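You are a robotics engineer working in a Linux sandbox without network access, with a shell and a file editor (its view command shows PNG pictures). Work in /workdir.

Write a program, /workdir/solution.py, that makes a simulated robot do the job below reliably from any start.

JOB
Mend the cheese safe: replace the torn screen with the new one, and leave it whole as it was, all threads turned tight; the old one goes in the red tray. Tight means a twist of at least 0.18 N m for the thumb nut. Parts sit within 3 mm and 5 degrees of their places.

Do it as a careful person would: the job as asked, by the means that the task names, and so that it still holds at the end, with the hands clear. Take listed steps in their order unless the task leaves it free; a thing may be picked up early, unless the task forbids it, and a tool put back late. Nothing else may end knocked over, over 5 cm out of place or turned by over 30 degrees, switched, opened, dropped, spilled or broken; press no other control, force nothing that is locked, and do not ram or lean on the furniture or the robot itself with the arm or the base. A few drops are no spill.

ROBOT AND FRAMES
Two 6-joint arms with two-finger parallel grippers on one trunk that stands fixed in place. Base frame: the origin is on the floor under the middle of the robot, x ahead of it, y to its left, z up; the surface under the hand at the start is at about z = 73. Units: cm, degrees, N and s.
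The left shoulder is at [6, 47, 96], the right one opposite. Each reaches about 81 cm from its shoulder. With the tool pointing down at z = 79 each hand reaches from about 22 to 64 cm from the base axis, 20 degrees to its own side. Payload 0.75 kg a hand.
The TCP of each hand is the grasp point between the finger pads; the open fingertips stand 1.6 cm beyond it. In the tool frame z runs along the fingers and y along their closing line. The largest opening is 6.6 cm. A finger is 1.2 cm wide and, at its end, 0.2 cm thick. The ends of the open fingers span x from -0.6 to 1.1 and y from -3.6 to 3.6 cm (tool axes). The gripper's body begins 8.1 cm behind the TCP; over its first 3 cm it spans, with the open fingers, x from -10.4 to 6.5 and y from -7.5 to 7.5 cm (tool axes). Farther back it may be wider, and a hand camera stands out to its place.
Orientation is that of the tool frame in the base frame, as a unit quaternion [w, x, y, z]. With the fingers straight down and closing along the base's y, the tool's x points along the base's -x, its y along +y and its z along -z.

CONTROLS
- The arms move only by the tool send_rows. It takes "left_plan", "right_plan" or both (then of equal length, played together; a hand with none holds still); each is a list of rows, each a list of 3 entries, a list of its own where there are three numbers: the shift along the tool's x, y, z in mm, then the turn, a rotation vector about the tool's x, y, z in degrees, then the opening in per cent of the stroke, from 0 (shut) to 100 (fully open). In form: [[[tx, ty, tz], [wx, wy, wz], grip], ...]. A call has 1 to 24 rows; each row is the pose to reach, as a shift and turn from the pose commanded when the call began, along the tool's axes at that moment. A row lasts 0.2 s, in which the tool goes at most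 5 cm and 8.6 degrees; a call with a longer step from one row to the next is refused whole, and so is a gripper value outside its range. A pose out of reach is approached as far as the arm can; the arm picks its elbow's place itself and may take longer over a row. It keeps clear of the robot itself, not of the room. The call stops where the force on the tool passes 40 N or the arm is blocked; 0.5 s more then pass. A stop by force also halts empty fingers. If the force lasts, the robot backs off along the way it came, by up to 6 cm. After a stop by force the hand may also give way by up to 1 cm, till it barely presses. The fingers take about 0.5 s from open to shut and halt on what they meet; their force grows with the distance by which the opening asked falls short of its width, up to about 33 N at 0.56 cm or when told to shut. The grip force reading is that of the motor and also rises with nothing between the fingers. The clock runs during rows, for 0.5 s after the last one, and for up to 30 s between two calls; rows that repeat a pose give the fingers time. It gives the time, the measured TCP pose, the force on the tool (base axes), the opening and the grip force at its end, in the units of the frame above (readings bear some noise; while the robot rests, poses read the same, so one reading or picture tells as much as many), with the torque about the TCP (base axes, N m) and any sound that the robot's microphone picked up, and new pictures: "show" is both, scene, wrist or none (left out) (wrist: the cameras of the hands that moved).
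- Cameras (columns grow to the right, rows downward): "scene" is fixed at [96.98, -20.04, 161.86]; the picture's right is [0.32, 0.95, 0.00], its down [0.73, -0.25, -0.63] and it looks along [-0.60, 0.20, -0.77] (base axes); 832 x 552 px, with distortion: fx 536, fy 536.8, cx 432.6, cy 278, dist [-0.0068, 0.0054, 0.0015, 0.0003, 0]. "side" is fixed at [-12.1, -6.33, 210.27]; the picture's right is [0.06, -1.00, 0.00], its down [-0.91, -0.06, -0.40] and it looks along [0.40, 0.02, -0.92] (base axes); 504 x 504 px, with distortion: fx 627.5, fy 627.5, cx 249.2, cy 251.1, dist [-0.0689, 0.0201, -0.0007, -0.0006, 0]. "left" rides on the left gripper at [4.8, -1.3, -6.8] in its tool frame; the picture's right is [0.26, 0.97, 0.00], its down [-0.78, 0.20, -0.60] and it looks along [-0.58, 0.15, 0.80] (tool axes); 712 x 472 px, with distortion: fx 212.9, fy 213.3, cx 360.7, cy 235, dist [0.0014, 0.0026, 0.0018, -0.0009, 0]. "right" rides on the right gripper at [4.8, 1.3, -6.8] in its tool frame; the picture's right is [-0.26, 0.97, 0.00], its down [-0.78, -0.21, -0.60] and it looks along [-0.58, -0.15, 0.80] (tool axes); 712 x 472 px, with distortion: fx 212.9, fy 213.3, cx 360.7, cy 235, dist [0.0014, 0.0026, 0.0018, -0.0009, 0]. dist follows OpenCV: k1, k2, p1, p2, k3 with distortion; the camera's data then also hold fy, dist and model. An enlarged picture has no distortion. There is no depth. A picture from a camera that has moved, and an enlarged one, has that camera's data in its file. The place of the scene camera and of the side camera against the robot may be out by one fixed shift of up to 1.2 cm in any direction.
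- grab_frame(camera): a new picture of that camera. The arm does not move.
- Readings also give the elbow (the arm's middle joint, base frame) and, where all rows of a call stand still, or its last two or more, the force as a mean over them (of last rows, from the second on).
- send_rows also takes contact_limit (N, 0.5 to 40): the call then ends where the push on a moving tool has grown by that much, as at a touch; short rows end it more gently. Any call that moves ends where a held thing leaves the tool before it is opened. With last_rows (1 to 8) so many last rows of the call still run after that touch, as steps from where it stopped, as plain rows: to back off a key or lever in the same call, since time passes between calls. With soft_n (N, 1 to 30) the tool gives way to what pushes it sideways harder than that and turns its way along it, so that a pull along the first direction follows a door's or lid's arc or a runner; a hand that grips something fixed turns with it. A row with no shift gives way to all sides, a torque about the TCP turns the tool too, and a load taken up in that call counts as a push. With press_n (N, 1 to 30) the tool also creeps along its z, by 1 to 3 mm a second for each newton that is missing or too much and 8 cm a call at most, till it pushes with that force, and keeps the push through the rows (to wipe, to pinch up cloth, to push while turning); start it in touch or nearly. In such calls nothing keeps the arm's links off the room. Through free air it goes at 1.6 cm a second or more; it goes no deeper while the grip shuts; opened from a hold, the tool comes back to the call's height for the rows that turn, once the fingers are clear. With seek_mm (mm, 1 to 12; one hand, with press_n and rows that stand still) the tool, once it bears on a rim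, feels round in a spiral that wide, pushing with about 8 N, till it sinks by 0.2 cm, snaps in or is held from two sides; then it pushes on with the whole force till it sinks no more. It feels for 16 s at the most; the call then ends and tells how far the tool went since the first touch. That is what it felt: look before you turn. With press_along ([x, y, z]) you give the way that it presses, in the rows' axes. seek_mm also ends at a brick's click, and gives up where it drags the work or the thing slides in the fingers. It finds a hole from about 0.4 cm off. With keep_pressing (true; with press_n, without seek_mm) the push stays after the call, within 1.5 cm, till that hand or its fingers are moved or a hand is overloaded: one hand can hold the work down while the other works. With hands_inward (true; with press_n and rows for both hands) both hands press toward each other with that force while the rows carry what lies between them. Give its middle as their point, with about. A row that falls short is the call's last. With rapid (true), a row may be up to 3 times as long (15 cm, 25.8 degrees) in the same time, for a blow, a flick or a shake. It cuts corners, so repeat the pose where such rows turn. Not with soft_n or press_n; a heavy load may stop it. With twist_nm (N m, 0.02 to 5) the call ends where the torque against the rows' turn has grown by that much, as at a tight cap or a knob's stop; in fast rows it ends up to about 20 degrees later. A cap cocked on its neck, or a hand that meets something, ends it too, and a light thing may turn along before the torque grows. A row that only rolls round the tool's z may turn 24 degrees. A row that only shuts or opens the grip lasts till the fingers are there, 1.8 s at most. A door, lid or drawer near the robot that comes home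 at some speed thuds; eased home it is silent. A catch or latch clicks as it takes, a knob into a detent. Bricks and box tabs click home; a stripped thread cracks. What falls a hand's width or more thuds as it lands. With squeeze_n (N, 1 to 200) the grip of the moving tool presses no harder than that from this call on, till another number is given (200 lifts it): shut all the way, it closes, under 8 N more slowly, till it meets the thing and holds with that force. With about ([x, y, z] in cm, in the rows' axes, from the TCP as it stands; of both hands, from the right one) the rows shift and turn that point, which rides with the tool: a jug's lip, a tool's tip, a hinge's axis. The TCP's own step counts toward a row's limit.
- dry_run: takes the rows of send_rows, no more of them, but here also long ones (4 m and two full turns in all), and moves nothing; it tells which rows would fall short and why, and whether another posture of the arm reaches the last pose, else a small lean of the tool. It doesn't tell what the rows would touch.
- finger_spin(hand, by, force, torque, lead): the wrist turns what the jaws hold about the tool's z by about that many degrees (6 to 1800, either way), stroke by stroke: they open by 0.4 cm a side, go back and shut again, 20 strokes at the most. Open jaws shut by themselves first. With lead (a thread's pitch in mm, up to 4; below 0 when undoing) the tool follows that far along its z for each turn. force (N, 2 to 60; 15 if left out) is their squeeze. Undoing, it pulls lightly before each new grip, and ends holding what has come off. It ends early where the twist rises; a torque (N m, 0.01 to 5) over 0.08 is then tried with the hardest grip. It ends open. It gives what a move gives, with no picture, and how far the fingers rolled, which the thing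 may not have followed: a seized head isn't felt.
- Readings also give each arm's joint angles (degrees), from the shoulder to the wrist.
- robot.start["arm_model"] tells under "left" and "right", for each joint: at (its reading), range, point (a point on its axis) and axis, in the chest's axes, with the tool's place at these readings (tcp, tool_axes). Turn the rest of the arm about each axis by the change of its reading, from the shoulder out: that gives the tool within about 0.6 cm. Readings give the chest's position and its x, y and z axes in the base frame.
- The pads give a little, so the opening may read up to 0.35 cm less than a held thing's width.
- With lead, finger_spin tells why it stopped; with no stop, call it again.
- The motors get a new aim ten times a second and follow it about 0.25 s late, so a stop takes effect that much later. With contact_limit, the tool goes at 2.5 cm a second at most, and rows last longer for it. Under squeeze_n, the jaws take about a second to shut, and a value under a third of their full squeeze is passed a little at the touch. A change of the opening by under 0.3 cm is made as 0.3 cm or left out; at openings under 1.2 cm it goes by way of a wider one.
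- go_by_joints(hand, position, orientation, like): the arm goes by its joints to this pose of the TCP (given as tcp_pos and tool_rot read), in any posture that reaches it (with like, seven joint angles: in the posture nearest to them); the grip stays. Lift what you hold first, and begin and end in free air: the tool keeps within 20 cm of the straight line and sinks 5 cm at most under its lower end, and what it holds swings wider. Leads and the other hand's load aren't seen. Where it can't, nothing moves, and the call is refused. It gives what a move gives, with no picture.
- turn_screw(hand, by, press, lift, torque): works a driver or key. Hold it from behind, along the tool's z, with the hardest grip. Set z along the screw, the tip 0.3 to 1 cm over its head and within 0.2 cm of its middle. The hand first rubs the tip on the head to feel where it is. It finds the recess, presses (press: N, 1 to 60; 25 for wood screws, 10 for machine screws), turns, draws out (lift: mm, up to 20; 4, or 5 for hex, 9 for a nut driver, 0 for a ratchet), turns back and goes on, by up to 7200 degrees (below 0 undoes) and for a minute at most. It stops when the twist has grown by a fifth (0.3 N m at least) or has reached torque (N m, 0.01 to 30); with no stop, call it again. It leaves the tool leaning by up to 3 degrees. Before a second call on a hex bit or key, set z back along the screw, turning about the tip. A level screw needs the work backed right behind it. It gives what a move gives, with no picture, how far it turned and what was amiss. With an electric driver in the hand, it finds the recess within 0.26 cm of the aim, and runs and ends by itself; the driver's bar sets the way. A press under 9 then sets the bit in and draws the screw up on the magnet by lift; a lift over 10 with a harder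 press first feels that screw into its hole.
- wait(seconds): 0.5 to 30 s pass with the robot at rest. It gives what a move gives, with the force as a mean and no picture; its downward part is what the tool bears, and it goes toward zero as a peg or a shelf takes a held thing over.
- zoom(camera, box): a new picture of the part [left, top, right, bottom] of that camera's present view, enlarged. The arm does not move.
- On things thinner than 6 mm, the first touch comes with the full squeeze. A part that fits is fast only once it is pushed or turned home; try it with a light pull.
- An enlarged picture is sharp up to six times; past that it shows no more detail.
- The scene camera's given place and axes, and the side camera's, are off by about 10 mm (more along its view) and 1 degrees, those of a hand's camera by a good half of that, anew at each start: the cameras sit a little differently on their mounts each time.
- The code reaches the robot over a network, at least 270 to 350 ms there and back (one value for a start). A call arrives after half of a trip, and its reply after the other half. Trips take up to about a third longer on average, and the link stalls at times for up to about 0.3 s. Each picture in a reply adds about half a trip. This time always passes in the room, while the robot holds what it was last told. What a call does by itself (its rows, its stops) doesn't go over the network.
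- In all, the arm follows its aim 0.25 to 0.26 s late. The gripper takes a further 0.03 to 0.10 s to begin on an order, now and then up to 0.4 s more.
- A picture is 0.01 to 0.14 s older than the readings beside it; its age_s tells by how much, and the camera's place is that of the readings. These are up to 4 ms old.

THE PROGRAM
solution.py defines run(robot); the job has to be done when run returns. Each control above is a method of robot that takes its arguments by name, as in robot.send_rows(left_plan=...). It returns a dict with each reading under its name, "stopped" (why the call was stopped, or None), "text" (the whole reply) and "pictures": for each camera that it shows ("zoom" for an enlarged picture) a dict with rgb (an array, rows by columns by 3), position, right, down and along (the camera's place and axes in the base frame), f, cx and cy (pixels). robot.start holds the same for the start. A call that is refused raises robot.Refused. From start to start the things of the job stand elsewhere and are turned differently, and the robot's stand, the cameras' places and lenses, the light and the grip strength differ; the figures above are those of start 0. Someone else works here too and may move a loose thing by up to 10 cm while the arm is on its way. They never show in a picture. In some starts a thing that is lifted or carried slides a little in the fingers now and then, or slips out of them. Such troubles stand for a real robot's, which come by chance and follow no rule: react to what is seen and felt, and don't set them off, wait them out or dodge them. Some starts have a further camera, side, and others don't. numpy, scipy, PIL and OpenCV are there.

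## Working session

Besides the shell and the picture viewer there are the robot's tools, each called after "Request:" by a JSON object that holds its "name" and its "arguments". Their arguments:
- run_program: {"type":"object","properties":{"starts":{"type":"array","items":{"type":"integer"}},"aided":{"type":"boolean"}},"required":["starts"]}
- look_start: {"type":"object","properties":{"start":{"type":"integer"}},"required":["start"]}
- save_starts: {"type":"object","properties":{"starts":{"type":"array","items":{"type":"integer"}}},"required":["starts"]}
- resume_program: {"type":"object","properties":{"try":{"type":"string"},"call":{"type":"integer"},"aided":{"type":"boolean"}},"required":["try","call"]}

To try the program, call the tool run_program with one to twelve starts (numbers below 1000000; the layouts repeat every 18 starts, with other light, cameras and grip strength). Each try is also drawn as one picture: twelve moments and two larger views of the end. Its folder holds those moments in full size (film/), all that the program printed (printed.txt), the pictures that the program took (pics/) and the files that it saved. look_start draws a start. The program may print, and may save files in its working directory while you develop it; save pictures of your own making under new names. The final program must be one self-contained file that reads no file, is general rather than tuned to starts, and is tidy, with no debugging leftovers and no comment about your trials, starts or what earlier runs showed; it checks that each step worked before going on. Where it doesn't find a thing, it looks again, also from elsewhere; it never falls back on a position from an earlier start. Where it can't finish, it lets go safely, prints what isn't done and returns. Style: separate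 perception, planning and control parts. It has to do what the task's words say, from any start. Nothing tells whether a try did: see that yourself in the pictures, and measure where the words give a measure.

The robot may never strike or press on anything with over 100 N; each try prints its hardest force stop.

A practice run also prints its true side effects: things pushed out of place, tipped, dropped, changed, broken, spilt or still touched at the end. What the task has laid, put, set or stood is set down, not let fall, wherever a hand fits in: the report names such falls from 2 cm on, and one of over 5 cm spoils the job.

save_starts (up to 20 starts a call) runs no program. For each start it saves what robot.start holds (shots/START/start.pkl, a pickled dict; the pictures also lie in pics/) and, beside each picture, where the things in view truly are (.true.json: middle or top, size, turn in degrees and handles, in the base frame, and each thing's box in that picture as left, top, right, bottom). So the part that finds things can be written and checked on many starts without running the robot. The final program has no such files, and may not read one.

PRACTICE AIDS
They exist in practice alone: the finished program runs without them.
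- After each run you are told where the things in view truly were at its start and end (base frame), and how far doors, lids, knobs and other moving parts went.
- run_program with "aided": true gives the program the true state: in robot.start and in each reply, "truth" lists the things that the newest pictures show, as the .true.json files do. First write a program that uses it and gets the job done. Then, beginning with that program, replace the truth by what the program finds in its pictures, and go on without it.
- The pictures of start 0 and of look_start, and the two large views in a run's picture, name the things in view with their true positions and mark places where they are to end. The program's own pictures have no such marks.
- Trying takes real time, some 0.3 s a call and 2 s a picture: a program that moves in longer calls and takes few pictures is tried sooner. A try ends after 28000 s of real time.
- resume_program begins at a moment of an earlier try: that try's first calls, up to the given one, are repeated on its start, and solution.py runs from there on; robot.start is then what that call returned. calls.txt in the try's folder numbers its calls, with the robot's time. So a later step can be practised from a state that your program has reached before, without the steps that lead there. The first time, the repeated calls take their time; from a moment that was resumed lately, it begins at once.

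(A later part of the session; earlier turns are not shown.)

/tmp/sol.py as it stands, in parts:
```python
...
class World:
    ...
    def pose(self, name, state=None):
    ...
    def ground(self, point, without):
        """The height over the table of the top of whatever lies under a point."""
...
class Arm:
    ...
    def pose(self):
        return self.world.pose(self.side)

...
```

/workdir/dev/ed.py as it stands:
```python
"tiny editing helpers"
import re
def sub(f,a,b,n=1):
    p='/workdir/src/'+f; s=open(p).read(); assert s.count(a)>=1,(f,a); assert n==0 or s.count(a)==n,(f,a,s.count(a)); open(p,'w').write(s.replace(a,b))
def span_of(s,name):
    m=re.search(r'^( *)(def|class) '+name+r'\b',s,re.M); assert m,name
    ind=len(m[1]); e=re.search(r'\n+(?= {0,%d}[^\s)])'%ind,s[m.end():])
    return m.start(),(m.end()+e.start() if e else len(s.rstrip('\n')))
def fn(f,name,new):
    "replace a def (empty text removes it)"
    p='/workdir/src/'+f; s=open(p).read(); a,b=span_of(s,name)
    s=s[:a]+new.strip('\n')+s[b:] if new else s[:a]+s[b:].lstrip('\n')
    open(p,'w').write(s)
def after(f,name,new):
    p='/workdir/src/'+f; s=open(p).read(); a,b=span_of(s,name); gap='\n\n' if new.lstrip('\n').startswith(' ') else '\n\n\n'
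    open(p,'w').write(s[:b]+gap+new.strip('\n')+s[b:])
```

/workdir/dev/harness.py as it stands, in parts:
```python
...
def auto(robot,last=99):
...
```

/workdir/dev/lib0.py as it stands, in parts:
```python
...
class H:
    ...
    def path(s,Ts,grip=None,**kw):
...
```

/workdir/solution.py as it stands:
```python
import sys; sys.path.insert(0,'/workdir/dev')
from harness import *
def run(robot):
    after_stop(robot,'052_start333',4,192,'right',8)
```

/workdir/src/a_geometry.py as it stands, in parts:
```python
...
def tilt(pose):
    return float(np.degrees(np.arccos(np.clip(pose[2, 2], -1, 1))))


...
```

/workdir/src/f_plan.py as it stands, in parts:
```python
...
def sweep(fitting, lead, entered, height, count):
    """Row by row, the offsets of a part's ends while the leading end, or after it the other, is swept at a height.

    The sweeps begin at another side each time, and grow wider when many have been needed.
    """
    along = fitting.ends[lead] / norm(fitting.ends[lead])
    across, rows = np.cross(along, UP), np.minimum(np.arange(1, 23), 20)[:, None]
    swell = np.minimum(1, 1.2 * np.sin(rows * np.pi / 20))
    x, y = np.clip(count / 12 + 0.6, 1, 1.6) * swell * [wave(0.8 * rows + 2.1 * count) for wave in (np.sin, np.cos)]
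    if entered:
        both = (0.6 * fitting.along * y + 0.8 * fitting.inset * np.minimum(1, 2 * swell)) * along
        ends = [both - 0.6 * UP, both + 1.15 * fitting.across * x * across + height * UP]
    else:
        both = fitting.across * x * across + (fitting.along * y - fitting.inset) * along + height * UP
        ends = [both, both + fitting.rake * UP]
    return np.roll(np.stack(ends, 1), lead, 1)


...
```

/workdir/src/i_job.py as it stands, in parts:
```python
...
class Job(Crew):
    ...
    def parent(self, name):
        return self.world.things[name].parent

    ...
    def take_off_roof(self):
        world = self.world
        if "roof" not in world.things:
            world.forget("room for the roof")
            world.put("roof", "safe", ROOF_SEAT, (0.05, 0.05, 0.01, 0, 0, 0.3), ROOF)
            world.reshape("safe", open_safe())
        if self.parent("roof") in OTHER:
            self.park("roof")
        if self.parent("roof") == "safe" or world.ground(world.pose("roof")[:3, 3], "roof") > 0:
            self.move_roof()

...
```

View /tmp/m.png

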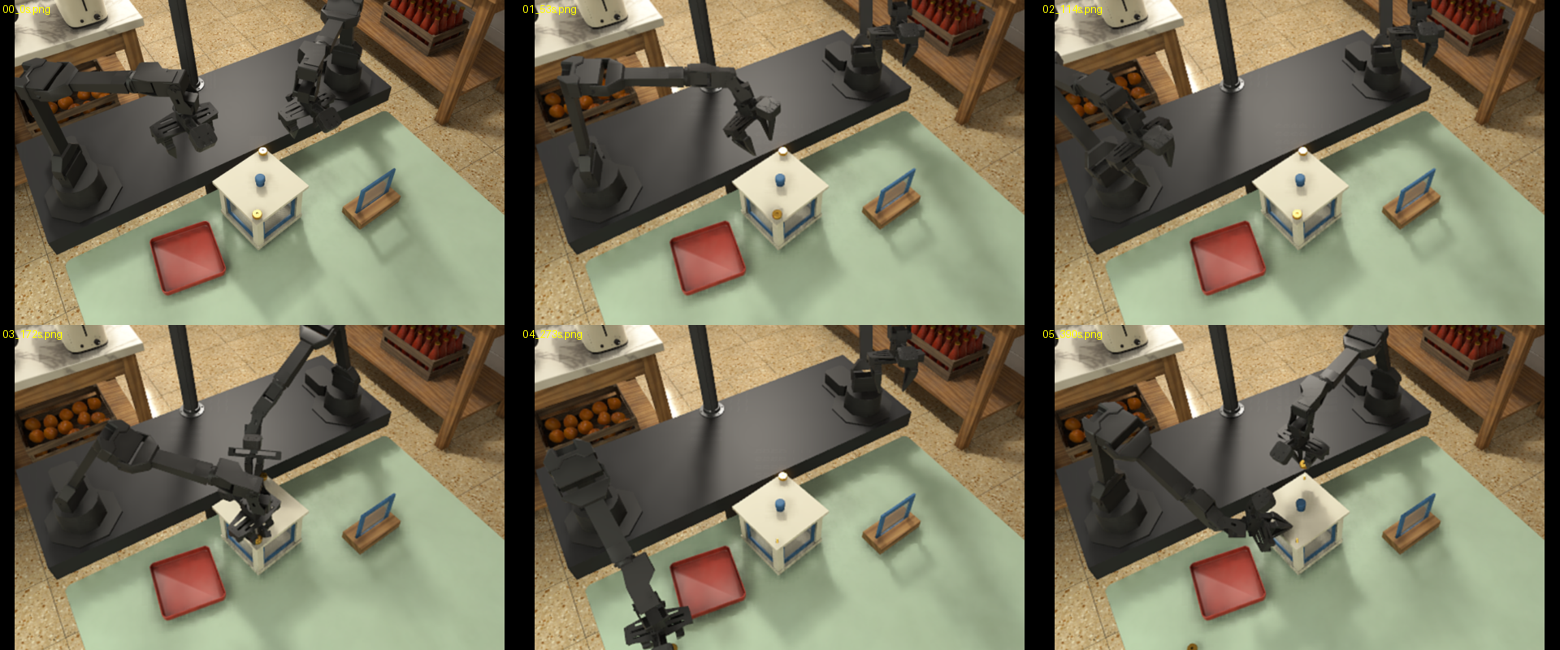

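```bash
cd /workdir && python - <<'E'
import sys; sys.path.insert(0,'dev')
from ed import *
sub('i_job.py','''        if self.parent("roof") == "safe" or world.ground(world.pose("roof")[:3, 3], "roof") > 0:
''','''        lying = world.pose("roof")
        if self.parent("roof") == "safe" or tilt(lying) > 20 or world.ground(lying[:3, 3], "roof") > 0:
''')
E
python dev/build.py solution.py; grep "felt new\| ends \|SETBACK" runs/052_start331/log.txt | sed 's/t[0-9.]* //; s/felt new screen//; s/  */ /g' | paste - - | cut -c1-190 | head -36
```

```text
unused ['run']
undefined []
unknown attrs []
long [] lines 2521
n408 0 False 0.6 [-0.25 0.16 -0.14 -0.23 0.11 -0.08]	n408 ends [-0.25 0.38 0.46 -0.23 0.33 1.62] visionerr [ 0.01 -0.11 0.07]
n411 0 False 0.3 [-0. -0.22 0.24 0.01 -0.26 0.16]	n411 ends [-0. -0. 0.54 0.01 -0.04 1.56] visionerr [ 0.06 -0.1 0.08]
n414 0 False -0.1 [ 0.03 0.25 -0.21 0.02 0.2 -0.15]	n414 ends [ 0.03 0.47 -0.31 0.02 0.42 0.85] visionerr [ 0.04 -0.01 0.1 ]
n417 0 True 0.3 [ 0. 0.11 -0.02 -0.01 0.07 0.11]	n417 ends [ 0. 0.11 -0.62 -0.01 0.07 0.41] visionerr [ 0.02 -0.1 0.03]
n420 0 True -0.1 [ 0.03 0.26 -0.16 0.07 0.24 0.11]	n420 ends [ 0.03 0.26 -0.76 0.07 0.24 0.01] visionerr [ 0.02 -0.03 0.07]
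n423 0 True -0.35 [ 0.02 0.13 -0.01 0. 0.12 0.15]	n423 ends [ 0.02 0.13 -0.61 0. 0.12 -0.2 ] visionerr [-0. -0.01 0.04]
n426 0 True -0.55 [-0.05 0.09 0.08 -0.04 0.08 0.29]	n426 ends [-0.05 0.09 -0.52 -0.04 0.08 -0.26] visionerr [-0.05 0. 0.06]
n429 0 True 0.6 [-0.03 0.19 0.04 -0.01 0.14 0.05]	n429 ends [-0.03 0.19 -0.56 -0.01 0.14 0.65] visionerr [-0.08 -0.03 0.07]
n432 0 True 0.3 [-0.05 0.25 0.05 -0.01 0.21 0.28]	n432 ends [-0.05 0.25 -0.55 -0.01 0.21 0.58] visionerr [-0.04 -0.04 0.05]
n435 0 True -0.1 [-0.04 0.29 -0.14 -0.07 0.27 0.12]	n435 ends [-0.04 0.29 -0.74 -0.07 0.27 0.02] visionerr [-0.06 -0.05 0.08]
n438 0 True -0.35 [0.04 0.15 0.02 0.09 0.13 0.32]	n438 ends [ 0.04 0.15 -0.58 0.09 0.13 -0.03] visionerr [-0.02 -0.03 0.04]
n441 0 True -0.55 [0.06 0.25 0.17 0.06 0.25 0.54]	n441 ends [ 0.06 0.25 -0.43 0.06 0.25 -0.01] visionerr [-0.1 0.02 0.03]
n444 0 True 0.6 [-0.04 0.07 0.16 -0.12 0.01 0.26]	n444 ends [-0.04 0.07 -0.44 -0.12 0.01 0.86] visionerr [-0.09 -0.02 0.03]
n447 0 True 0.3 [0.06 0.17 0.17 0.1 0.13 0.28]	n447 ends [ 0.06 0.17 -0.43 0.1 0.13 0.58] visionerr [-0.01 -0.01 0.01]
n450 0 True -0.1 [-0.04 0.35 -0.02 -0.1 0.33 0.31]	n450 ends [-0.04 0.35 -0.62 -0.1 0.33 0.21] visionerr [-0.08 -0.02 0.03]
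n453 0 True -0.35 [0.06 0.31 0.11 0.08 0.3 0.41]	n453 ends [ 0.06 0.31 -0.49 0.08 0.3 0.06] visionerr [-0.09 0.01 0.03]
n456 0 True -0.55 [0.05 0.16 0.18 0.05 0.16 0.4 ]	n456 ends [ 0.05 0.16 -0.42 0.05 0.16 -0.15] visionerr [-0.1 -0. 0.06]
n459 0 True 0.6 [-0.05 0.21 0.22 -0.02 0.15 0.35]	n459 ends [-0.05 0.21 -0.38 -0.02 0.15 0.95] visionerr [-0.08 0.02 0.1 ]
n462 0 True 0.3 [0.05 0.14 0.16 0.04 0.1 0.34]	n462 ends [ 0.05 0.14 -0.44 0.04 0.1 0.64] visionerr [-0.03 0.01 0.03]
n465 0 True -0.1 [ 0.06 0.4 -0.17 0.08 0.37 0.24]	n465 ends [ 0.06 0.4 -0.77 0.08 0.37 0.14] visionerr [-0.05 0.03 0.02]
n468 0 True -0.35 [-0.05 0.15 0.12 -0.08 0.14 0.4 ]	n468 ends [-0.05 0.15 -0.48 -0.08 0.14 0.05] visionerr [-0.05 0.03 0.03]
n471 0 True -0.55 [-0.04 0.25 0.2 -0.05 0.24 0.56]	n471 ends [-0.04 0.25 -0.4 -0.05 0.24 0.01] visionerr [-0.09 -0.02 0.05]
n474 0 True 0.6 [0.06 0.13 0.23 0.09 0.07 0.3 ]	n474 ends [ 0.06 0.13 -0.37 0.09 0.07 0.9 ] visionerr [-0.07 0.02 0.09]
n477 0 True 0.3 [-0.03 0.15 0.29 -0.04 0.11 0.47]	n477 ends [-0.03 0.15 -0.31 -0.04 0.11 0.77] visionerr [-0.01 -0.01 0.06]
n480 0 True -0.1 [-0.02 0.22 0.03 -0.01 0.2 0.24]	n480 ends [-0.02 0.22 -0.57 -0.01 0.2 0.14] visionerr [-0.03 0.01 0.03]
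n483 0 True -0.35 [0.04 0.29 0.09 0.05 0.27 0.39]	n483 ends [ 0.04 0.29 -0.51 0.05 0.27 0.04] visionerr [-0.09 -0.01 0.01]
n486 0 True -0.55 [ 0.06 0.21 0.17 -0.1 0.21 0.46]	n486 ends [ 0.06 0.21 -0.43 -0.1 0.21 -0.09] visionerr [-0.03 -0. 0.09]
n489 0 True 0.6 [-0.03 0.17 0.26 0.05 0.11 0.26]	n489 ends [-0.03 0.17 -0.34 0.05 0.11 0.86] visionerr [-0.07 -0.05 0.09]
n492 0 True 0.3 [-0.04 0.16 0.18 0.06 0.11 0.43]	n492 ends [-0.04 0.16 -0.42 0.06 0.11 0.73] visionerr [-0.06 -0.03 0.08]
n495 0 True -0.1 [-0.03 0.17 -0.03 -0.18 0.15 0.17]	n495 ends [-0.03 0.17 -0.63 -0.18 0.15 0.07] visionerr [-0.05 -0.04 0.06]
n498 0 True -0.35 [-0.04 0.26 0.12 -0.03 0.25 0.35]	n498 ends [-0.04 0.26 -0.48 -0.03 0.25 0. ] visionerr [-0.08 -0.04 0.01]
n501 0 True -0.55 [0.07 0.23 0.14 0.11 0.23 0.47]	n501 ends [ 0.07 0.23 -0.46 0.11 0.23 -0.08] visionerr [-0.06 0.03 0.08]
n504 0 True 0.6 [0.01 0.22 0.19 0.08 0.16 0.31]	n504 ends [ 0.01 0.22 -0.41 0.08 0.16 0.91] visionerr [-0.03 -0.04 0.07]
n507 0 True 0.3 [0.07 0.28 0.12 0.03 0.23 0.39]	n507 ends [ 0.07 0.28 -0.48 0.03 0.23 0.69] visionerr [-0.08 -0.01 0.03]
n510 0 True -0.1 [ 0.06 0.29 -0.08 -0.01 0.27 0.24]	n510 ends [ 0.06 0.29 -0.68 -0.01 0.27 0.14] visionerr [-0.05 -0.03 0.07]
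n513 0 True -0.35 [ 0.05 0.28 0.07 -0.04 0.27 0.39]	n513 ends [ 0.05 0.28 -0.53 -0.04 0.27 0.04] visionerr [-0.02 -0.03 0. ]
```

```bash
cd /workdir && cat src/g_control.py
```

```text
# ======================================================================== control

class Stopped(Trouble):
    """The robot ended a move early."""


class Arm:
    """Takes one hand to true poses, making up for its joints' offsets, sag and friction.

    A joint comes to rest at its aim, plus its sag, less what it sticks. The sag, the sticking and the pose that
    the robot takes as commanded are only roughly known, and are learnt from every move through free air.
    """
    STICK = np.array([0.2, 0.7, 0.48, 0.11, 0.1, 0.26])
    SAG_DOUBT = np.full(6, 0.22)

    def __init__(self, robot, world, side):
        self.robot, self.world, self.side, self.kinematics = robot, world, side, world.arms[side]
        self.habits, self.grip, self.loaded, self.partner = Belief(), 100.0, False, None
        self.habits.reset("sag", self.SAG_DOUBT)
        self.habits.reset("stick", 0.2 * self.STICK)
        self.take_in(robot.start)
        self.guess_command()

    def take_in(self, reply):
        self.reply = reply
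        joints = self.reading("joint angles")[Kinematics.JOINTS]
        self.world.moved_to(self.side, self.kinematics.refined(joints, self.reading("tcp_pos")))
        self.world.openings[self.side] = self.opening

    def reading(self, name):
        return np.array(self.reply[f"{self.side}_{name}"])

    @property
    def pose(self):
        return self.world.pose(self.side)

    @property
    def joints(self):
        return self.world.joints[self.side]

    @property
    def opening(self):
        return float(self.reading("opening"))

    @property
    def empty(self):
        return self.opening < 0.15

    @property
    def twist(self):
        """The torque that the wrist's last joint bears, with its friction."""
        return -float(self.reading("wrist_torque") @ self.pose[:3, 2])

    @property
    def stick(self):
        return self.STICK + self.habits.of("stick")

    def guess_command(self):
        """Begin anew from the readings, where the robot has moved the commanded pose by itself."""
        self.command, self.way = self.kinematics.forward(self.joints - self.kinematics.sag(self.joints)), np.zeros(6)
        self.pivot = shift(*self.command[:3, 3])
        self.habits.reset("command", (0.4, 0.4, 0.6, 0.6, 0.6, 0.6))

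    def learn(self, travel):
        keep = np.full(6, np.exp(-abs(travel).max() / 12))
        self.habits.fade("sag", keep, self.SAG_DOUBT)
        self.habits.fade("stick", keep ** 0.25, 0.2 * self.STICK)
        self.habits.loosen("command", np.full(6, 0.015))
        tool, jacobian = self.kinematics.jacobian(self.joints)
        levers = np.eye(6)
        levers[:3, 3:] = np.radians(np.cross(np.eye(3), tool[:3, 3] - self.pivot[:3, 3])).T
        sag = self.kinematics.sag(self.joints) + self.habits.of("sag")
        miss = self.joints - (self.kinematics.inverse(self.command) + sag - self.way * self.stick)
        noise = np.where((abs(travel) > 0.03) & (abs(self.way) > 0.9), 0.18, 0.1 + 3 * self.STICK)
        self.habits.measure(np.hstack([np.eye(6), -np.diag(self.way), np.linalg.solve(jacobian, levers)]), miss, noise)
        self.command = self.pivot @ nudge(self.habits.of("command")) @ inv(self.pivot) @ self.command
        self.habits.mean[self.habits.slots["command"]] = 0

    def send(self, commands, grips=None, free=True, **options):
        """Play commanded poses as rows. `free` tells that the hand touches nothing fixed."""
        grips, before = [self.grip] * len(commands) if grips is None else grips, self.joints
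        for first in range(0, len(commands), 24):
            batch = list(zip(commands, grips))[first:first + 24]
            steps = [step_of(inv(self.command) @ command) for command, _ in batch]
            rows = [[(10 * step[:3]).tolist(), step[3:].tolist(), float(grip)] for step, (_, grip) in zip(steps, batch)]
            try:
                self.take_in(self.robot.send_rows(**{self.side + "_plan": rows}, **options))
            except self.robot.Refused as refusal:
                raise Trouble(f"the robot refused a move: {refusal}") from refusal
            self.command, self.grip = batch[-1]
            if self.reply["stopped"]:
                self.partner.take_in(self.reply)
                for arm in (self, self.partner):
                    arm.guess_command()
                raise Stopped(f"the {self.side} arm {self.reply['stopped']}")
            if self.loaded and self.empty:
                raise Stopped(f"the {self.side} hand has lost what it held")
        if free and abs(self.joints - before).max() > 0.1:
            self.learn(self.joints - before)

    def joints_for(self, pose):
        """The readings that the joints give when the hand truly is at `pose`."""
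        return self.kinematics.inverse(pose) - self.world.offsets(self.side)

    def rows_to(self, last, command, widest=8.4):
        step = step_of(inv(last) @ command)
        count = int(max(norm(step[:3]) / 4.8, norm(step[3:]) / widest)) + 1
        return [blend(last, command, (row + 1) / count) for row in range(count)]

    def commands_for(self, poses, widest=8.4):
        """The commands that take the hand through true poses, each joint led by what it sticks."""
        commands, joints = [self.command], self.joints
        for pose in poses:
            ahead = self.joints_for(pose)
            if not self.kinematics.manages(pose, ahead):
                raise Trouble(f"the {self.side} arm cannot take the pose that is needed")
            self.way, joints = np.clip(self.way + 8 * (ahead - joints), -1, 1), ahead
            sag = self.kinematics.sag(ahead) + self.habits.of("sag") * np.exp(-abs(ahead - self.joints).max() / 12)
            commands += self.rows_to(commands[-1], self.kinematics.forward(ahead - sag + self.way * self.stick), widest)
        return commands[1:]

    def follow(self, poses, **options):
        """Go through poses, easing into the last one."""
        before = poses[-2] if len(poses) > 1 else self.pose
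        if norm(step_of(inv(before) @ poses[-1]) / (1, 1, 1, 3, 3, 3)) > 0.8:
            poses = poses[:-1] + [blend(before, poses[-1], share) for share in (0.55, 0.88, 1)]
        self.send(self.commands_for(poses), **options)

    def go(self, pose, pace=2.0, **options):
        """A straight move, at `pace` cm a row at the most."""
        start = self.pose
        step = step_of(inv(start) @ pose)
        count = int(max(norm(step[:3]) / pace, norm(step[3:]) / 6.8)) + 1
        self.follow([blend(start, pose, (row + 1) / count) for row in range(count)], **options)

    def rise(self, height, pace=2.0, **options):
        self.go(shift(z=height) @ self.pose, pace, **options)

    def draw_up(self, height, pace):
        """Lift something out of its seat, making up for its weight."""
        target = shift(z=height) @ self.pose
        self.go(target, pace, free=False)
        self.settle(target, 0.3, 0.25)

    def settle(self, pose, across=0.07, upright=0.15, rounds=5):
        """Correct what friction has left of a move through free air."""
        for _ in range(rounds):
            error = pose[:3, 3] - self.pose[:3, 3]
            if norm(error[:2]) < across and abs(error[2]) < upright and norm(turn_of(pose @ inv(self.pose))) < 0.7:
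                break
            short = self.joints_for(pose) - self.joints
            short *= abs(short) > 0.05
            way = np.where(short, np.sign(short), self.way)
            aim = self.kinematics.inverse(self.command) + 0.9 * short + 0.8 * (way - self.way) * self.stick
            self.way = way
            self.send(self.rows_to(self.command, self.kinematics.forward(aim)), free=False)

    def make_up(self, aim, borne=0.0):
        """Lead the next moves by most of what the hand has missed a pose by, but for the height that it is borne up."""
        miss = self.joints - self.joints_for(shift(z=borne) @ aim)
        self.habits.mean[self.habits.slots["sag"]] += 0.7 * np.clip(miss, -1.5, 1.5)

    def open_to(self, opening):
        grip, self.loaded = min(100.0, 100 * opening / WIDEST), False
        if abs(grip - self.grip) > 1:
            self.send([self.command], [grip], free=False)

    def shut(self):
        self.send([self.command] * 3, [0.0] * 3, free=False)
```

```bash
cd /workdir && python - <<'E'
import re,glob,numpy as np
np.set_printoptions(precision=2,suppress=True)
for f in sorted(glob.glob('runs/0[345]*_start*/log.txt')):
    if f[5:8] not in('036','037','038','041','052','053'): continue
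    t=open(f).read()
    R=[(int(a),b=='True',float(c),np.array(d.split(),float)) for a,b,c,d in re.findall(r'felt new screen (\d) (\w+) (\S+) \[([^\]]*)\]',t)]
    V=np.array([np.array(d.split(),float) for d in re.findall(r'felt new screen.*\n.*visionerr \[([^\]]*)\]',t)])
    if len(R)<20: continue
    E=[r for r in R if r[1]]; low=[r for r in E if r[2]<-.2]
    sg=lambda r:1 if r[0]==0 else -1
    print(f[5:17],int(f[14:17])%18,'n',len(R),'entered',len(E),'lead1',sum(r[0] for r in R),'inward err',np.median([sg(r)*r[3][1] for r in E]).round(2),'|x2|',np.median([abs(r[3][3*(1-r[0])]) for r in E]).round(2),'dz',np.median([r[3][[2,5]] for r in E],0),'viserr',np.median(V,0) if len(V) else '')
E
```

```text
037_start198 0 n 26 entered 14 lead1 21 inward err 0.08 |x2| 0.1 dz [0.2  0.09] viserr [0.   0.04 0.11]
037_start205 7 n 51 entered 34 lead1 6 inward err 0.22 |x2| 0.05 dz [0.07 0.29] viserr [ 0.01 -0.01  0.06]
037_start214 16 n 23 entered 15 lead1 0 inward err 0.16 |x2| 0.04 dz [-0.02  0.22] viserr [-0.03  0.03 -0.01]
038_start218 2 n 38 entered 21 lead1 0 inward err 0.26 |x2| 0.03 dz [0.01 0.33] viserr [-0.02 -0.07  0.11]
038_start223 7 n 43 entered 28 lead1 28 inward err 0.24 |x2| 0.05 dz [0.24 0.08] viserr [0.02 0.   0.04]
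038_start225 9 n 112 entered 69 lead1 45 inward err 0.29 |x2| 0.04 dz [0.14 0.28] viserr [0.01 0.02 0.04]
038_start230 14 n 68 entered 45 lead1 23 inward err 0.27 |x2| 0.03 dz [0.21 0.13] viserr [-0.01  0.03  0.02]
041_start218 2 n 23 entered 19 lead1 23 inward err 0.09 |x2| 0.06 dz [0.23 0.09] viserr [ 0.02 -0.01  0.05]
052_start331 7 n 59 entered 51 lead1 14 inward err 0.19 |x2| 0.06 dz [0.13 0.31] viserr [-0.02 -0.02  0.03]
```

```bash
cd /workdir && cp -r src bak/src_17 && python - <<'E'
import sys; sys.path.insert(0,'dev')
from ed import *
sub('f_plan.py','''    The sweeps begin at another side each time, and grow wider when many have been needed.
''','''    The sweeps begin at another side each time, and grow wider when many have been needed. An end that was drawn in
    is pushed out against its place before the other comes down, or that would catch on the rim.
''')
sub('f_plan.py','''        both = (0.6 * fitting.along * y + 0.8 * fitting.inset * np.minimum(1, 2 * swell)) * along
''','''        if fitting.inset:
            height = np.maximum(height, np.interp(rows, (4, 11), (0.35, -0.55)))
        both = (0.6 * fitting.along * y + 0.8 * fitting.inset * np.minimum(1, rows / 3)) * along
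''')
E
python dev/build.py /tmp/sol.py; cat > solution.py <<'E'
import sys; sys.path.insert(0,'/workdir/dev')
from harness import *
def run(robot):
    auto(robot,7)
E
```

```text
unused ['run']
undefined []
unknown attrs []
long [] lines 2524
```

Request:
{"name": "run_program", "arguments": {"starts": [205,225,230,218,223,331,305,214], "aided": true}}

```text
start 205: the program ran to its end; ended at 895 s after 394 calls; force stops 0; side effects: none; picture: runs/054_start205/film.png
truly, at the start (base frame, cm): cheese safe middle [42.9, 3.6, 81.8], turned -69.0 degrees; new screen middle [50.7, 31.7, 80.4], turned -74.0 degrees; fly screen middle [45.5, -3.4, 81.6], turned 21.0 degrees; fly screen middle [49.9, 6.2, 81.6], turned -69.0 degrees; fly screen middle [40.3, 10.5, 81.6], turned 21.0 degrees; safe roof middle [42.9, 3.6, 90.2], turned -69.0 degrees; thumb nut middle [33.0, 8.1, 90.0], turned -69.0 degrees; thumb nut middle [52.9, -1.0, 90.0], turned -69.0 degrees; torn screen middle [36.0, 1.0, 81.6], turned -69.0 degrees; scrap tray top [46.3, -22.8, 73.4], turned -103.0 degrees; red tray middle [46.3, -22.8, 74.2], turned -103.0 degrees; screen holder middle [50.7, 31.7, 74.5], turned -74.0 degrees
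truly, at the end (base frame, cm): cheese safe middle [42.8, 3.6, 81.8], turned -66.0 degrees; new screen middle [36.0, 0.6, 81.6], turned -66.0 degrees; fly screen middle [45.8, -3.1, 81.6], turned 25.0 degrees; fly screen middle [49.6, 6.7, 81.6], turned -66.0 degrees; fly screen middle [39.7, 10.3, 81.6], turned 24.0 degrees; safe roof middle [46.5, 52.6, 75.0], turned 15.0 degrees; thumb nut middle [36.2, 26.7, 73.8], turned -9.0 degrees; thumb nut middle [50.1, -39.1, 73.8], turned 71.0 degrees; torn screen middle [47.9, -22.8, 73.7], turned -12.0 degrees; scrap tray top [46.0, -22.8, 73.4], turned -102.0 degrees; red tray middle [46.0, -22.8, 74.2], turned -102.0 degrees; screen holder middle [50.6, 31.7, 74.5], turned -73.0 degrees

start 225: the program ran to its end; ended at 854 s after 374 calls; force stops 0; side effects: none; picture: runs/054_start225/film.png
truly, at the start (base frame, cm): cheese safe middle [34.1, -3.8, 81.8], turned -80.0 degrees; new screen middle [49.1, 26.8, 80.4], turned -85.0 degrees; fly screen middle [35.4, -11.1, 81.6], turned 10.0 degrees; fly screen middle [41.3, -2.5, 81.6], turned -80.0 degrees; fly screen middle [32.8, 3.5, 81.6], turned 10.0 degrees; safe roof middle [34.1, -3.8, 90.2], turned -80.0 degrees; thumb nut middle [25.1, 2.5, 90.0], turned -80.0 degrees; thumb nut middle [43.0, -10.0, 90.0], turned -80.0 degrees; scrap tray top [35.6, -29.2, 73.4], turned -100.0 degrees; red tray middle [35.6, -29.2, 74.2], turned -100.0 degrees; screen holder middle [49.1, 26.8, 74.5], turned -85.0 degrees
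truly, at the end (base frame, cm): cheese safe middle [34.0, -3.7, 81.8], turned -79.0 degrees; new screen middle [26.7, -5.2, 81.6], turned -79.0 degrees; fly screen middle [35.3, -11.0, 81.6], turned 10.0 degrees; fly screen middle [41.2, -2.4, 81.6], turned -79.0 degrees; fly screen middle [32.5, 3.5, 81.6], turned 11.0 degrees; safe roof middle [60.1, -31.0, 75.0], turned -105.0 degrees; thumb nut middle [34.5, 21.0, 73.8], turned -169.0 degrees; thumb nut middle [50.5, -47.0, 73.8], turned 111.0 degrees; torn screen middle [35.6, -29.5, 73.7], turned 83.0 degrees; scrap tray top [35.7, -29.1, 73.4], turned -99.0 degrees; red tray middle [35.7, -29.1, 74.2], turned -99.0 degrees; screen holder middle [49.0, 26.8, 74.5], turned -85.0 degrees

start 230: the program ran to its end; ended at 938 s after 393 calls; force stops 0; side effects: none; picture: runs/054_start230/film.png
truly, at the start (base frame, cm): cheese safe middle [39.7, 8.4, 81.8], turned -36.0 degrees; new screen middle [28.3, 30.8, 80.4], turned -37.0 degrees; fly screen middle [45.6, 4.0, 81.6], turned 54.0 degrees; fly screen middle [44.0, 14.3, 81.6], turned -36.0 degrees; fly screen middle [33.7, 12.7, 81.6], turned 54.0 degrees; safe roof middle [39.7, 8.4, 90.2], turned -36.0 degrees; thumb nut middle [28.8, 6.7, 90.0], turned -36.0 degrees; thumb nut middle [50.5, 10.1, 90.0], turned -36.0 degrees; torn screen middle [35.3, 2.4, 81.6], turned -36.0 degrees; scrap tray top [64.8, -14.4, 73.4], turned -43.0 degrees; screen holder middle [28.3, 30.8, 74.5], turned -37.0 degrees; red tray middle [64.8, -14.4, 74.2], turned -43.0 degrees
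truly, at the end (base frame, cm): cheese safe middle [39.9, 8.9, 81.8], turned -36.0 degrees; new screen middle [35.5, 2.9, 81.6], turned -37.0 degrees; fly screen middle [45.8, 4.5, 81.6], turned 53.0 degrees; fly screen middle [44.3, 14.8, 81.6], turned -37.0 degrees; fly screen middle [33.9, 13.3, 81.6], turned 54.0 degrees; safe roof middle [53.2, 33.5, 75.0], turned 0.0 degrees; thumb nut middle [46.0, -16.5, 73.8], turned 35.0 degrees; thumb nut middle [49.6, 49.3, 73.8], turned 146.0 degrees; torn screen middle [65.6, -13.3, 73.7], turned 47.0 degrees; scrap tray top [65.0, -14.1, 73.4], turned -42.0 degrees; screen holder middle [28.3, 30.8, 74.5], turned -37.0 degrees; red tray middle [65.0, -14.1, 74.2], turned -42.0 degrees

start 218: the program ran to its end; ended at 949 s after 408 calls; force stops 0; side effects: none; picture: runs/054_start218/film.png
truly, at the start (base frame, cm): cheese safe middle [43.8, -1.4, 81.8], turned -92.0 degrees; new screen middle [56.6, 30.7, 80.4], turned -98.0 degrees; fly screen middle [43.6, -8.8, 81.6], turned -2.0 degrees; fly screen middle [51.2, -1.6, 81.6], turned -92.0 degrees; fly screen middle [44.0, 6.0, 81.6], turned -2.0 degrees; safe roof middle [43.8, -1.4, 90.2], turned -92.0 degrees; thumb nut middle [36.3, 6.6, 90.0], turned -92.0 degrees; thumb nut middle [51.3, -9.4, 90.0], turned -92.0 degrees; torn screen middle [36.4, -1.2, 81.6], turned -92.0 degrees; scrap tray top [45.5, -25.1, 73.4], turned -88.0 degrees; screen holder middle [56.6, 30.7, 74.5], turned -98.0 degrees; red tray middle [45.5, -25.1, 74.2], turned -88.0 degrees
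truly, at the end (base frame, cm): cheese safe middle [43.8, -1.3, 81.8], turned -92.0 degrees; new screen middle [36.4, -1.1, 81.6], turned -92.0 degrees; fly screen middle [43.6, -8.7, 81.6], turned -2.0 degrees; fly screen middle [51.2, -1.5, 81.6], turned -92.0 degrees; fly screen middle [44.0, 6.1, 81.6], turned -2.0 degrees; safe roof middle [66.0, -41.0, 75.0], turned -135.0 degrees; thumb nut middle [44.3, 21.0, 73.8], turned 174.0 degrees; thumb nut middle [46.4, -40.8, 73.8], turned 87.0 degrees; torn screen middle [45.2, -25.0, 73.7], turned 2.0 degrees; scrap tray top [45.7, -25.1, 73.4], turned -88.0 degrees; red tray middle [45.7, -25.1, 74.2], turned -88.0 degrees; screen holder middle [56.3, 30.7, 74.5], turned -98.0 degrees

start 223: the program ran to its end; ended at 1608 s after 642 calls; force stops 0; side effects: none; picture: runs/054_start223/film.png
truly, at the start (base frame, cm): cheese safe middle [42.9, 3.6, 81.8], turned -69.0 degrees; new screen middle [50.7, 31.7, 80.4], turned -74.0 degrees; fly screen middle [45.5, -3.4, 81.6], turned 21.0 degrees; fly screen middle [49.9, 6.2, 81.6], turned -69.0 degrees; fly screen middle [40.3, 10.5, 81.6], turned 21.0 degrees; safe roof middle [42.9, 3.6, 90.2], turned -69.0 degrees; thumb nut middle [33.0, 8.1, 90.0], turned -69.0 degrees; thumb nut middle [52.9, -1.0, 90.0], turned -69.0 degrees; torn screen middle [36.0, 1.0, 81.6], turned -69.0 degrees; scrap tray top [46.3, -22.8, 73.4], turned -103.0 degrees; red tray middle [46.3, -22.8, 74.2], turned -103.0 degrees; screen holder middle [50.7, 31.7, 74.5], turned -74.0 degrees
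truly, at the end (base frame, cm): cheese safe middle [43.1, 3.4, 81.8], turned -68.0 degrees; new screen middle [36.3, 0.6, 81.6], turned -68.0 degrees; fly screen middle [45.9, -3.4, 81.6], turned 22.0 degrees; fly screen middle [50.0, 6.2, 81.6], turned -68.0 degrees; fly screen middle [40.3, 10.2, 81.6], turned 22.0 degrees; safe roof middle [46.4, 52.7, 75.0], turned 15.0 degrees; thumb nut middle [38.2, 28.8, 73.8], turned -22.0 degrees; thumb nut middle [46.0, -37.2, 73.8], turned 91.0 degrees; torn screen middle [47.1, -22.6, 73.7], turned -12.0 degrees; scrap tray top [45.6, -22.6, 73.4], turned -103.0 degrees; red tray middle [45.6, -22.6, 74.2], turned -103.0 degrees; screen holder middle [50.7, 31.7, 74.5], turned -74.0 degrees

start 331: the program ran to its end; ended at 756 s after 282 calls; force stops 0; side effects: none; picture: runs/054_start331/film.png
truly, at the start (base frame, cm): cheese safe middle [42.9, 3.6, 81.8], turned -69.0 degrees; new screen middle [50.7, 31.7, 80.4], turned -74.0 degrees; fly screen middle [45.5, -3.3, 81.6], turned 21.0 degrees; fly screen middle [49.9, 6.2, 81.6], turned -69.0 degrees; fly screen middle [40.3, 10.5, 81.6], turned 21.0 degrees; safe roof middle [42.9, 3.6, 90.2], turned -69.0 degrees; thumb nut middle [33.0, 8.1, 90.0], turned -69.0 degrees; thumb nut middle [52.9, -0.9, 90.0], turned -69.0 degrees; torn screen middle [36.0, 1.0, 81.6], turned -69.0 degrees; scrap tray top [46.3, -22.8, 73.4], turned -103.0 degrees; red tray middle [46.3, -22.8, 74.2], turned -103.0 degrees; screen holder middle [50.7, 31.7, 74.5], turned -74.0 degrees
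truly, at the end (base frame, cm): cheese safe middle [42.9, 3.6, 81.8], turned -66.0 degrees; new screen middle [50.7, 31.7, 80.4], turned -74.0 degrees; fly screen middle [45.8, -3.2, 81.6], turned 24.0 degrees; fly screen middle [49.7, 6.6, 81.6], turned -66.0 degrees; fly screen middle [40.0, 10.3, 81.6], turned 24.0 degrees; safe roof middle [42.9, 3.6, 90.2], turned -66.0 degrees; thumb nut middle [50.1, -39.3, 73.8], turned 70.0 degrees; torn screen middle [36.2, 0.6, 81.6], turned -66.0 degrees; scrap tray top [46.3, -22.8, 73.4], turned -103.0 degrees; screen holder middle [50.7, 31.7, 74.5], turned -74.0 degrees; red tray middle [46.3, -22.8, 74.2], turned -103.0 degrees
FAILED 3 take off the second nut Trouble('neither hand can take the second nut')

start 305: the program ran to its end; ended at 1078 s after 433 calls; force stops 0; side effects: none; picture: runs/054_start305/film.png
truly, at the start (base frame, cm): cheese safe middle [41.4, 2.9, 81.8], turned -81.0 degrees; new screen middle [58.4, 5.9, 80.4], turned -93.0 degrees; fly screen middle [42.6, -4.4, 81.6], turned 9.0 degrees; fly screen middle [48.8, 4.1, 81.6], turned -81.0 degrees; fly screen middle [40.3, 10.2, 81.6], turned 9.0 degrees; safe roof middle [41.4, 2.9, 90.2], turned -81.0 degrees; thumb nut middle [32.6, 9.4, 90.0], turned -81.0 degrees; thumb nut middle [50.3, -3.5, 90.0], turned -81.0 degrees; torn screen middle [34.1, 1.8, 81.6], turned -81.0 degrees; scrap tray top [48.0, -38.8, 73.4], turned 128.0 degrees; red tray middle [48.0, -38.8, 74.2], turned 128.0 degrees; screen holder middle [58.4, 5.9, 74.5], turned -93.0 degrees
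truly, at the end (base frame, cm): cheese safe middle [41.6, 2.8, 81.8], turned -80.0 degrees; new screen middle [34.4, 1.5, 81.6], turned -80.0 degrees; fly screen middle [42.9, -4.5, 81.6], turned 9.0 degrees; fly screen middle [49.0, 4.1, 81.6], turned -80.0 degrees; fly screen middle [40.4, 10.1, 81.6], turned 10.0 degrees; safe roof middle [42.2, 26.8, 75.0], turned -90.0 degrees; thumb nut middle [59.9, 34.7, 73.8], turned 155.0 degrees; thumb nut middle [62.0, 27.1, 73.8], turned 148.0 degrees; torn screen middle [49.4, -37.7, 73.7], turned 38.0 degrees; scrap tray top [48.1, -38.8, 73.4], turned 128.0 degrees; screen holder middle [58.5, 5.9, 74.5], turned -93.0 degrees

start 214: the program ran to its end; ended at 1074 s after 490 calls; force stops 0; side effects: none; picture: runs/054_start214/film.png
truly, at the start (base frame, cm): cheese safe middle [42.5, 11.1, 81.8], turned -56.0 degrees; new screen middle [52.7, 38.9, 80.4], turned -65.0 degrees; fly screen middle [46.7, 5.0, 81.6], turned 34.0 degrees; fly screen middle [48.6, 15.3, 81.6], turned -56.0 degrees; fly screen middle [38.3, 17.3, 81.6], turned 34.0 degrees; safe roof middle [42.5, 11.1, 90.2], turned -56.0 degrees; thumb nut middle [31.7, 13.2, 90.0], turned -56.0 degrees; thumb nut middle [53.3, 9.1, 90.0], turned -56.0 degrees; torn screen middle [36.4, 7.0, 81.6], turned -56.0 degrees; scrap tray top [43.6, -19.1, 73.4], turned -126.0 degrees; red tray middle [43.6, -19.1, 74.2], turned -126.0 degrees; screen holder middle [52.7, 38.9, 74.5], turned -65.0 degrees
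truly, at the end (base frame, cm): cheese safe middle [42.5, 12.1, 81.8], turned -50.0 degrees; new screen middle [36.9, 7.3, 81.6], turned -50.0 degrees; fly screen middle [47.3, 6.4, 81.6], turned 40.0 degrees; fly screen middle [48.3, 16.8, 81.6], turned -50.0 degrees; fly screen middle [37.8, 17.8, 81.6], turned 40.0 degrees; safe roof middle [37.1, 59.3, 75.0], turned 1.0 degrees; thumb nut middle [58.9, 53.3, 73.8], turned -147.0 degrees; thumb nut middle [39.5, 33.4, 73.8], turned 85.0 degrees; torn screen middle [43.8, -19.3, 73.7], turned -36.0 degrees; scrap tray top [43.6, -19.1, 73.4], turned -126.0 degrees; red tray middle [43.6, -19.1, 74.2], turned -126.0 degrees; screen holder middle [52.7, 38.9, 74.5], turned -65.0 degrees
```

```bash
cd /workdir && python dev/build.py solution.py >/dev/null; for s in 205 225 230 218 223 331 305 214; do echo $s felt $(grep -c "felt new" runs/054_start$s/log.txt); grep SETBACK runs/054_start$s/log.txt | cut -c1-130; done; sed -n '/== 3/,$p' runs/054_start331/log.txt | grep -v "^     see\|stroke" | cut -c1-200 | head -14; sed -n '/== 7/,$p' runs/054_start223/log.txt | grep "felt new\|SETBACK\|pushed\|grasp" | sed 's/t[0-9.]* //; s/felt new screen//; s/  */ /g' | cut -c1-100 | head -40
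```

```text
205 felt 7
225 felt 21
230 felt 7
218 felt 23
223 felt 81
n497 t1200.0 SETBACK Trouble('the new screen would not go into its place')
331 felt 0
n242 t594.4 SETBACK Stopped('the left arm stopped in row 4 (left hand): the held thing left the tool; the commanded pose is now th
n278 t736.7 SETBACK Trouble('neither hand can take the second nut')
n279 t747.1 SETBACK Trouble('neither hand can take the second nut')
n280 t749.9 SETBACK Trouble('neither hand can take the second nut')
n281 t752.9 SETBACK Trouble('neither hand can take the second nut')
305 felt 13
n146 t397.4 SETBACK Stopped('the right arm stopped in row 4 (right hand): the held thing left the tool; the commanded pose is now 
214 felt 15
== 3 take off the second nut n172 t435.4 real 921
ck 3 172
n172 t435.4 plan left 0 -53.12 94.88
n234 t577.5 grasp second nut left 2.5 32.9
n241 t590.4 park second nut [38.   29.   72.91]
  !! call 242 send_rows {'stopped': 'stopped in row 4 (left hand): the held thing left the tool; the commanded pose is now the measured one', 'heard': 'thud, thud'}
n242 t594.4 SETBACK Stopped('the left arm stopped in row 4 (left hand): the held thing left the tool; the commanded pose is now the measured one')
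n278 t736.7 found second nut table [  49.57   23.92   75.34 -128.59 -124.62   -2.47] 178.17
n278 t736.7 SETBACK Trouble('neither hand can take the second nut')
n279 t747.1 SETBACK Trouble('neither hand can take the second nut')
n280 t749.9 SETBACK Trouble('neither hand can take the second nut')
n281 t752.9 SETBACK Trouble('neither hand can take the second nut')
Traceback (most recent call last):
  File "/workdir/dev/harness.py", line 110, in play
n342 grasp new screen left 0.59 31.3
n364 0 False 0.6 [-0.09 0.31 -0.28 -0.06 0.26 -0.16]
n367 0 False 0.3 [ 0.2 0.12 0.08 0.13 0.09 -0.04]
n370 0 False -0.1 [-0.06 -0.02 0.15 0.03 -0.07 0.17]
n373 0 False -0.35 [-0.06 0.06 -0.16 -0.03 0.01 -0.12]
n376 0 True 0.3 [0.01 0.18 0.13 0.06 0.15 0.21]
n379 0 True -0.1 [-0.01 0.23 -0.39 -0.03 0.21 -0.05]
n382 0 True -0.35 [-0.04 0.28 -0.24 -0.06 0.27 0.1 ]
n385 0 True -0.55 [-0.05 0.24 0.08 0.04 0.23 0.37]
n388 0 True 0.6 [-0.03 0.22 -0.21 -0.04 0.15 -0.12]
n391 0 True 0.3 [-0.05 0.18 0.32 -0.13 0.14 0.51]
n394 0 True -0.1 [-0. -0.49 0.64 0.08 -0.49 0.31]
n397 0 False 0.3 [ 0.05 0.04 -0.26 -0.02 -0. -0.3 ]
n400 0 False -0.1 [ 0.11 -0.01 0.15 0.05 -0.06 0.17]
n403 0 False -0.35 [ 0.19 -0.18 0.37 0.17 -0.21 0.23]
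n406 0 False -0.55 [-0.05 0. 0.41 -0.09 -0.04 0.39]
n409 1 False 0.6 [-0.05 0.27 -0.31 0. 0.23 -0.23]
n412 1 False 0.3 [-0.1 -0.14 0.49 -0.11 -0.18 0.54]
n415 1 False -0.1 [ 0.07 -0.08 0.36 0.06 -0.13 0.31]
n418 1 False -0.35 [ 0.19 -0.06 0.44 0.22 -0.11 0.38]
n421 1 False -0.55 [-0.04 0.2 0.1 -0.08 0.18 0.39]
n425 0 False 0.6 [-0.06 0.23 -0.24 -0.07 0.18 -0.16]
n428 0 False 0.3 [ 0.09 -0.07 0.42 0.02 -0.11 0.37]
n431 0 False -0.1 [0.12 0.09 0.09 0.14 0.05 0.11]
n434 0 False -0.35 [-0.09 -0.04 0.14 -0.09 -0.08 0.07]
n437 0 False -0.55 [-0.07 0.04 0.21 -0.02 -0. 0.23]
n440 0 True 0.3 [-0.03 0.2 0.01 -0. 0.16 0.13]
n443 0 True -0.1 [ 0.01 0.26 -0.29 0.09 0.24 0.01]
n446 0 True -0.35 [ 0.01 0.24 -0.01 -0.03 0.23 0.27]
n449 0 True -0.55 [-0.01 0.16 0.12 -0.01 0.16 0.37]
n452 0 True 0.6 [-0.04 0.32 -0.04 -0.03 0.25 0.09]
n455 0 True 0.3 [-0.04 0.22 0.09 -0.06 0.17 0.41]
n458 0 True -0.1 [ 0.07 0.23 -0.17 0.03 0.21 0.05]
n461 0 True -0.35 [ 0.05 0.38 -0.09 -0.12 0.37 0.25]
n464 0 True -0.55 [-0.04 0.23 -0.04 0.01 0.23 0.33]
n467 0 True 0.6 [-0.04 0.24 -0.03 0.04 0.17 0.13]
n470 0 True 0.3 [-0.02 0.25 -0.14 0.08 0.19 0.17]
n473 0 True -0.1 [ 0.06 0.39 0.03 -0. 0.36 0.48]
n476 0 True -0.35 [0.06 0.09 0.48 0.08 0.09 0.57]
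n479 0 False 0.3 [-0.05 0.03 0.03 -0.02 -0.01 0. ]
```

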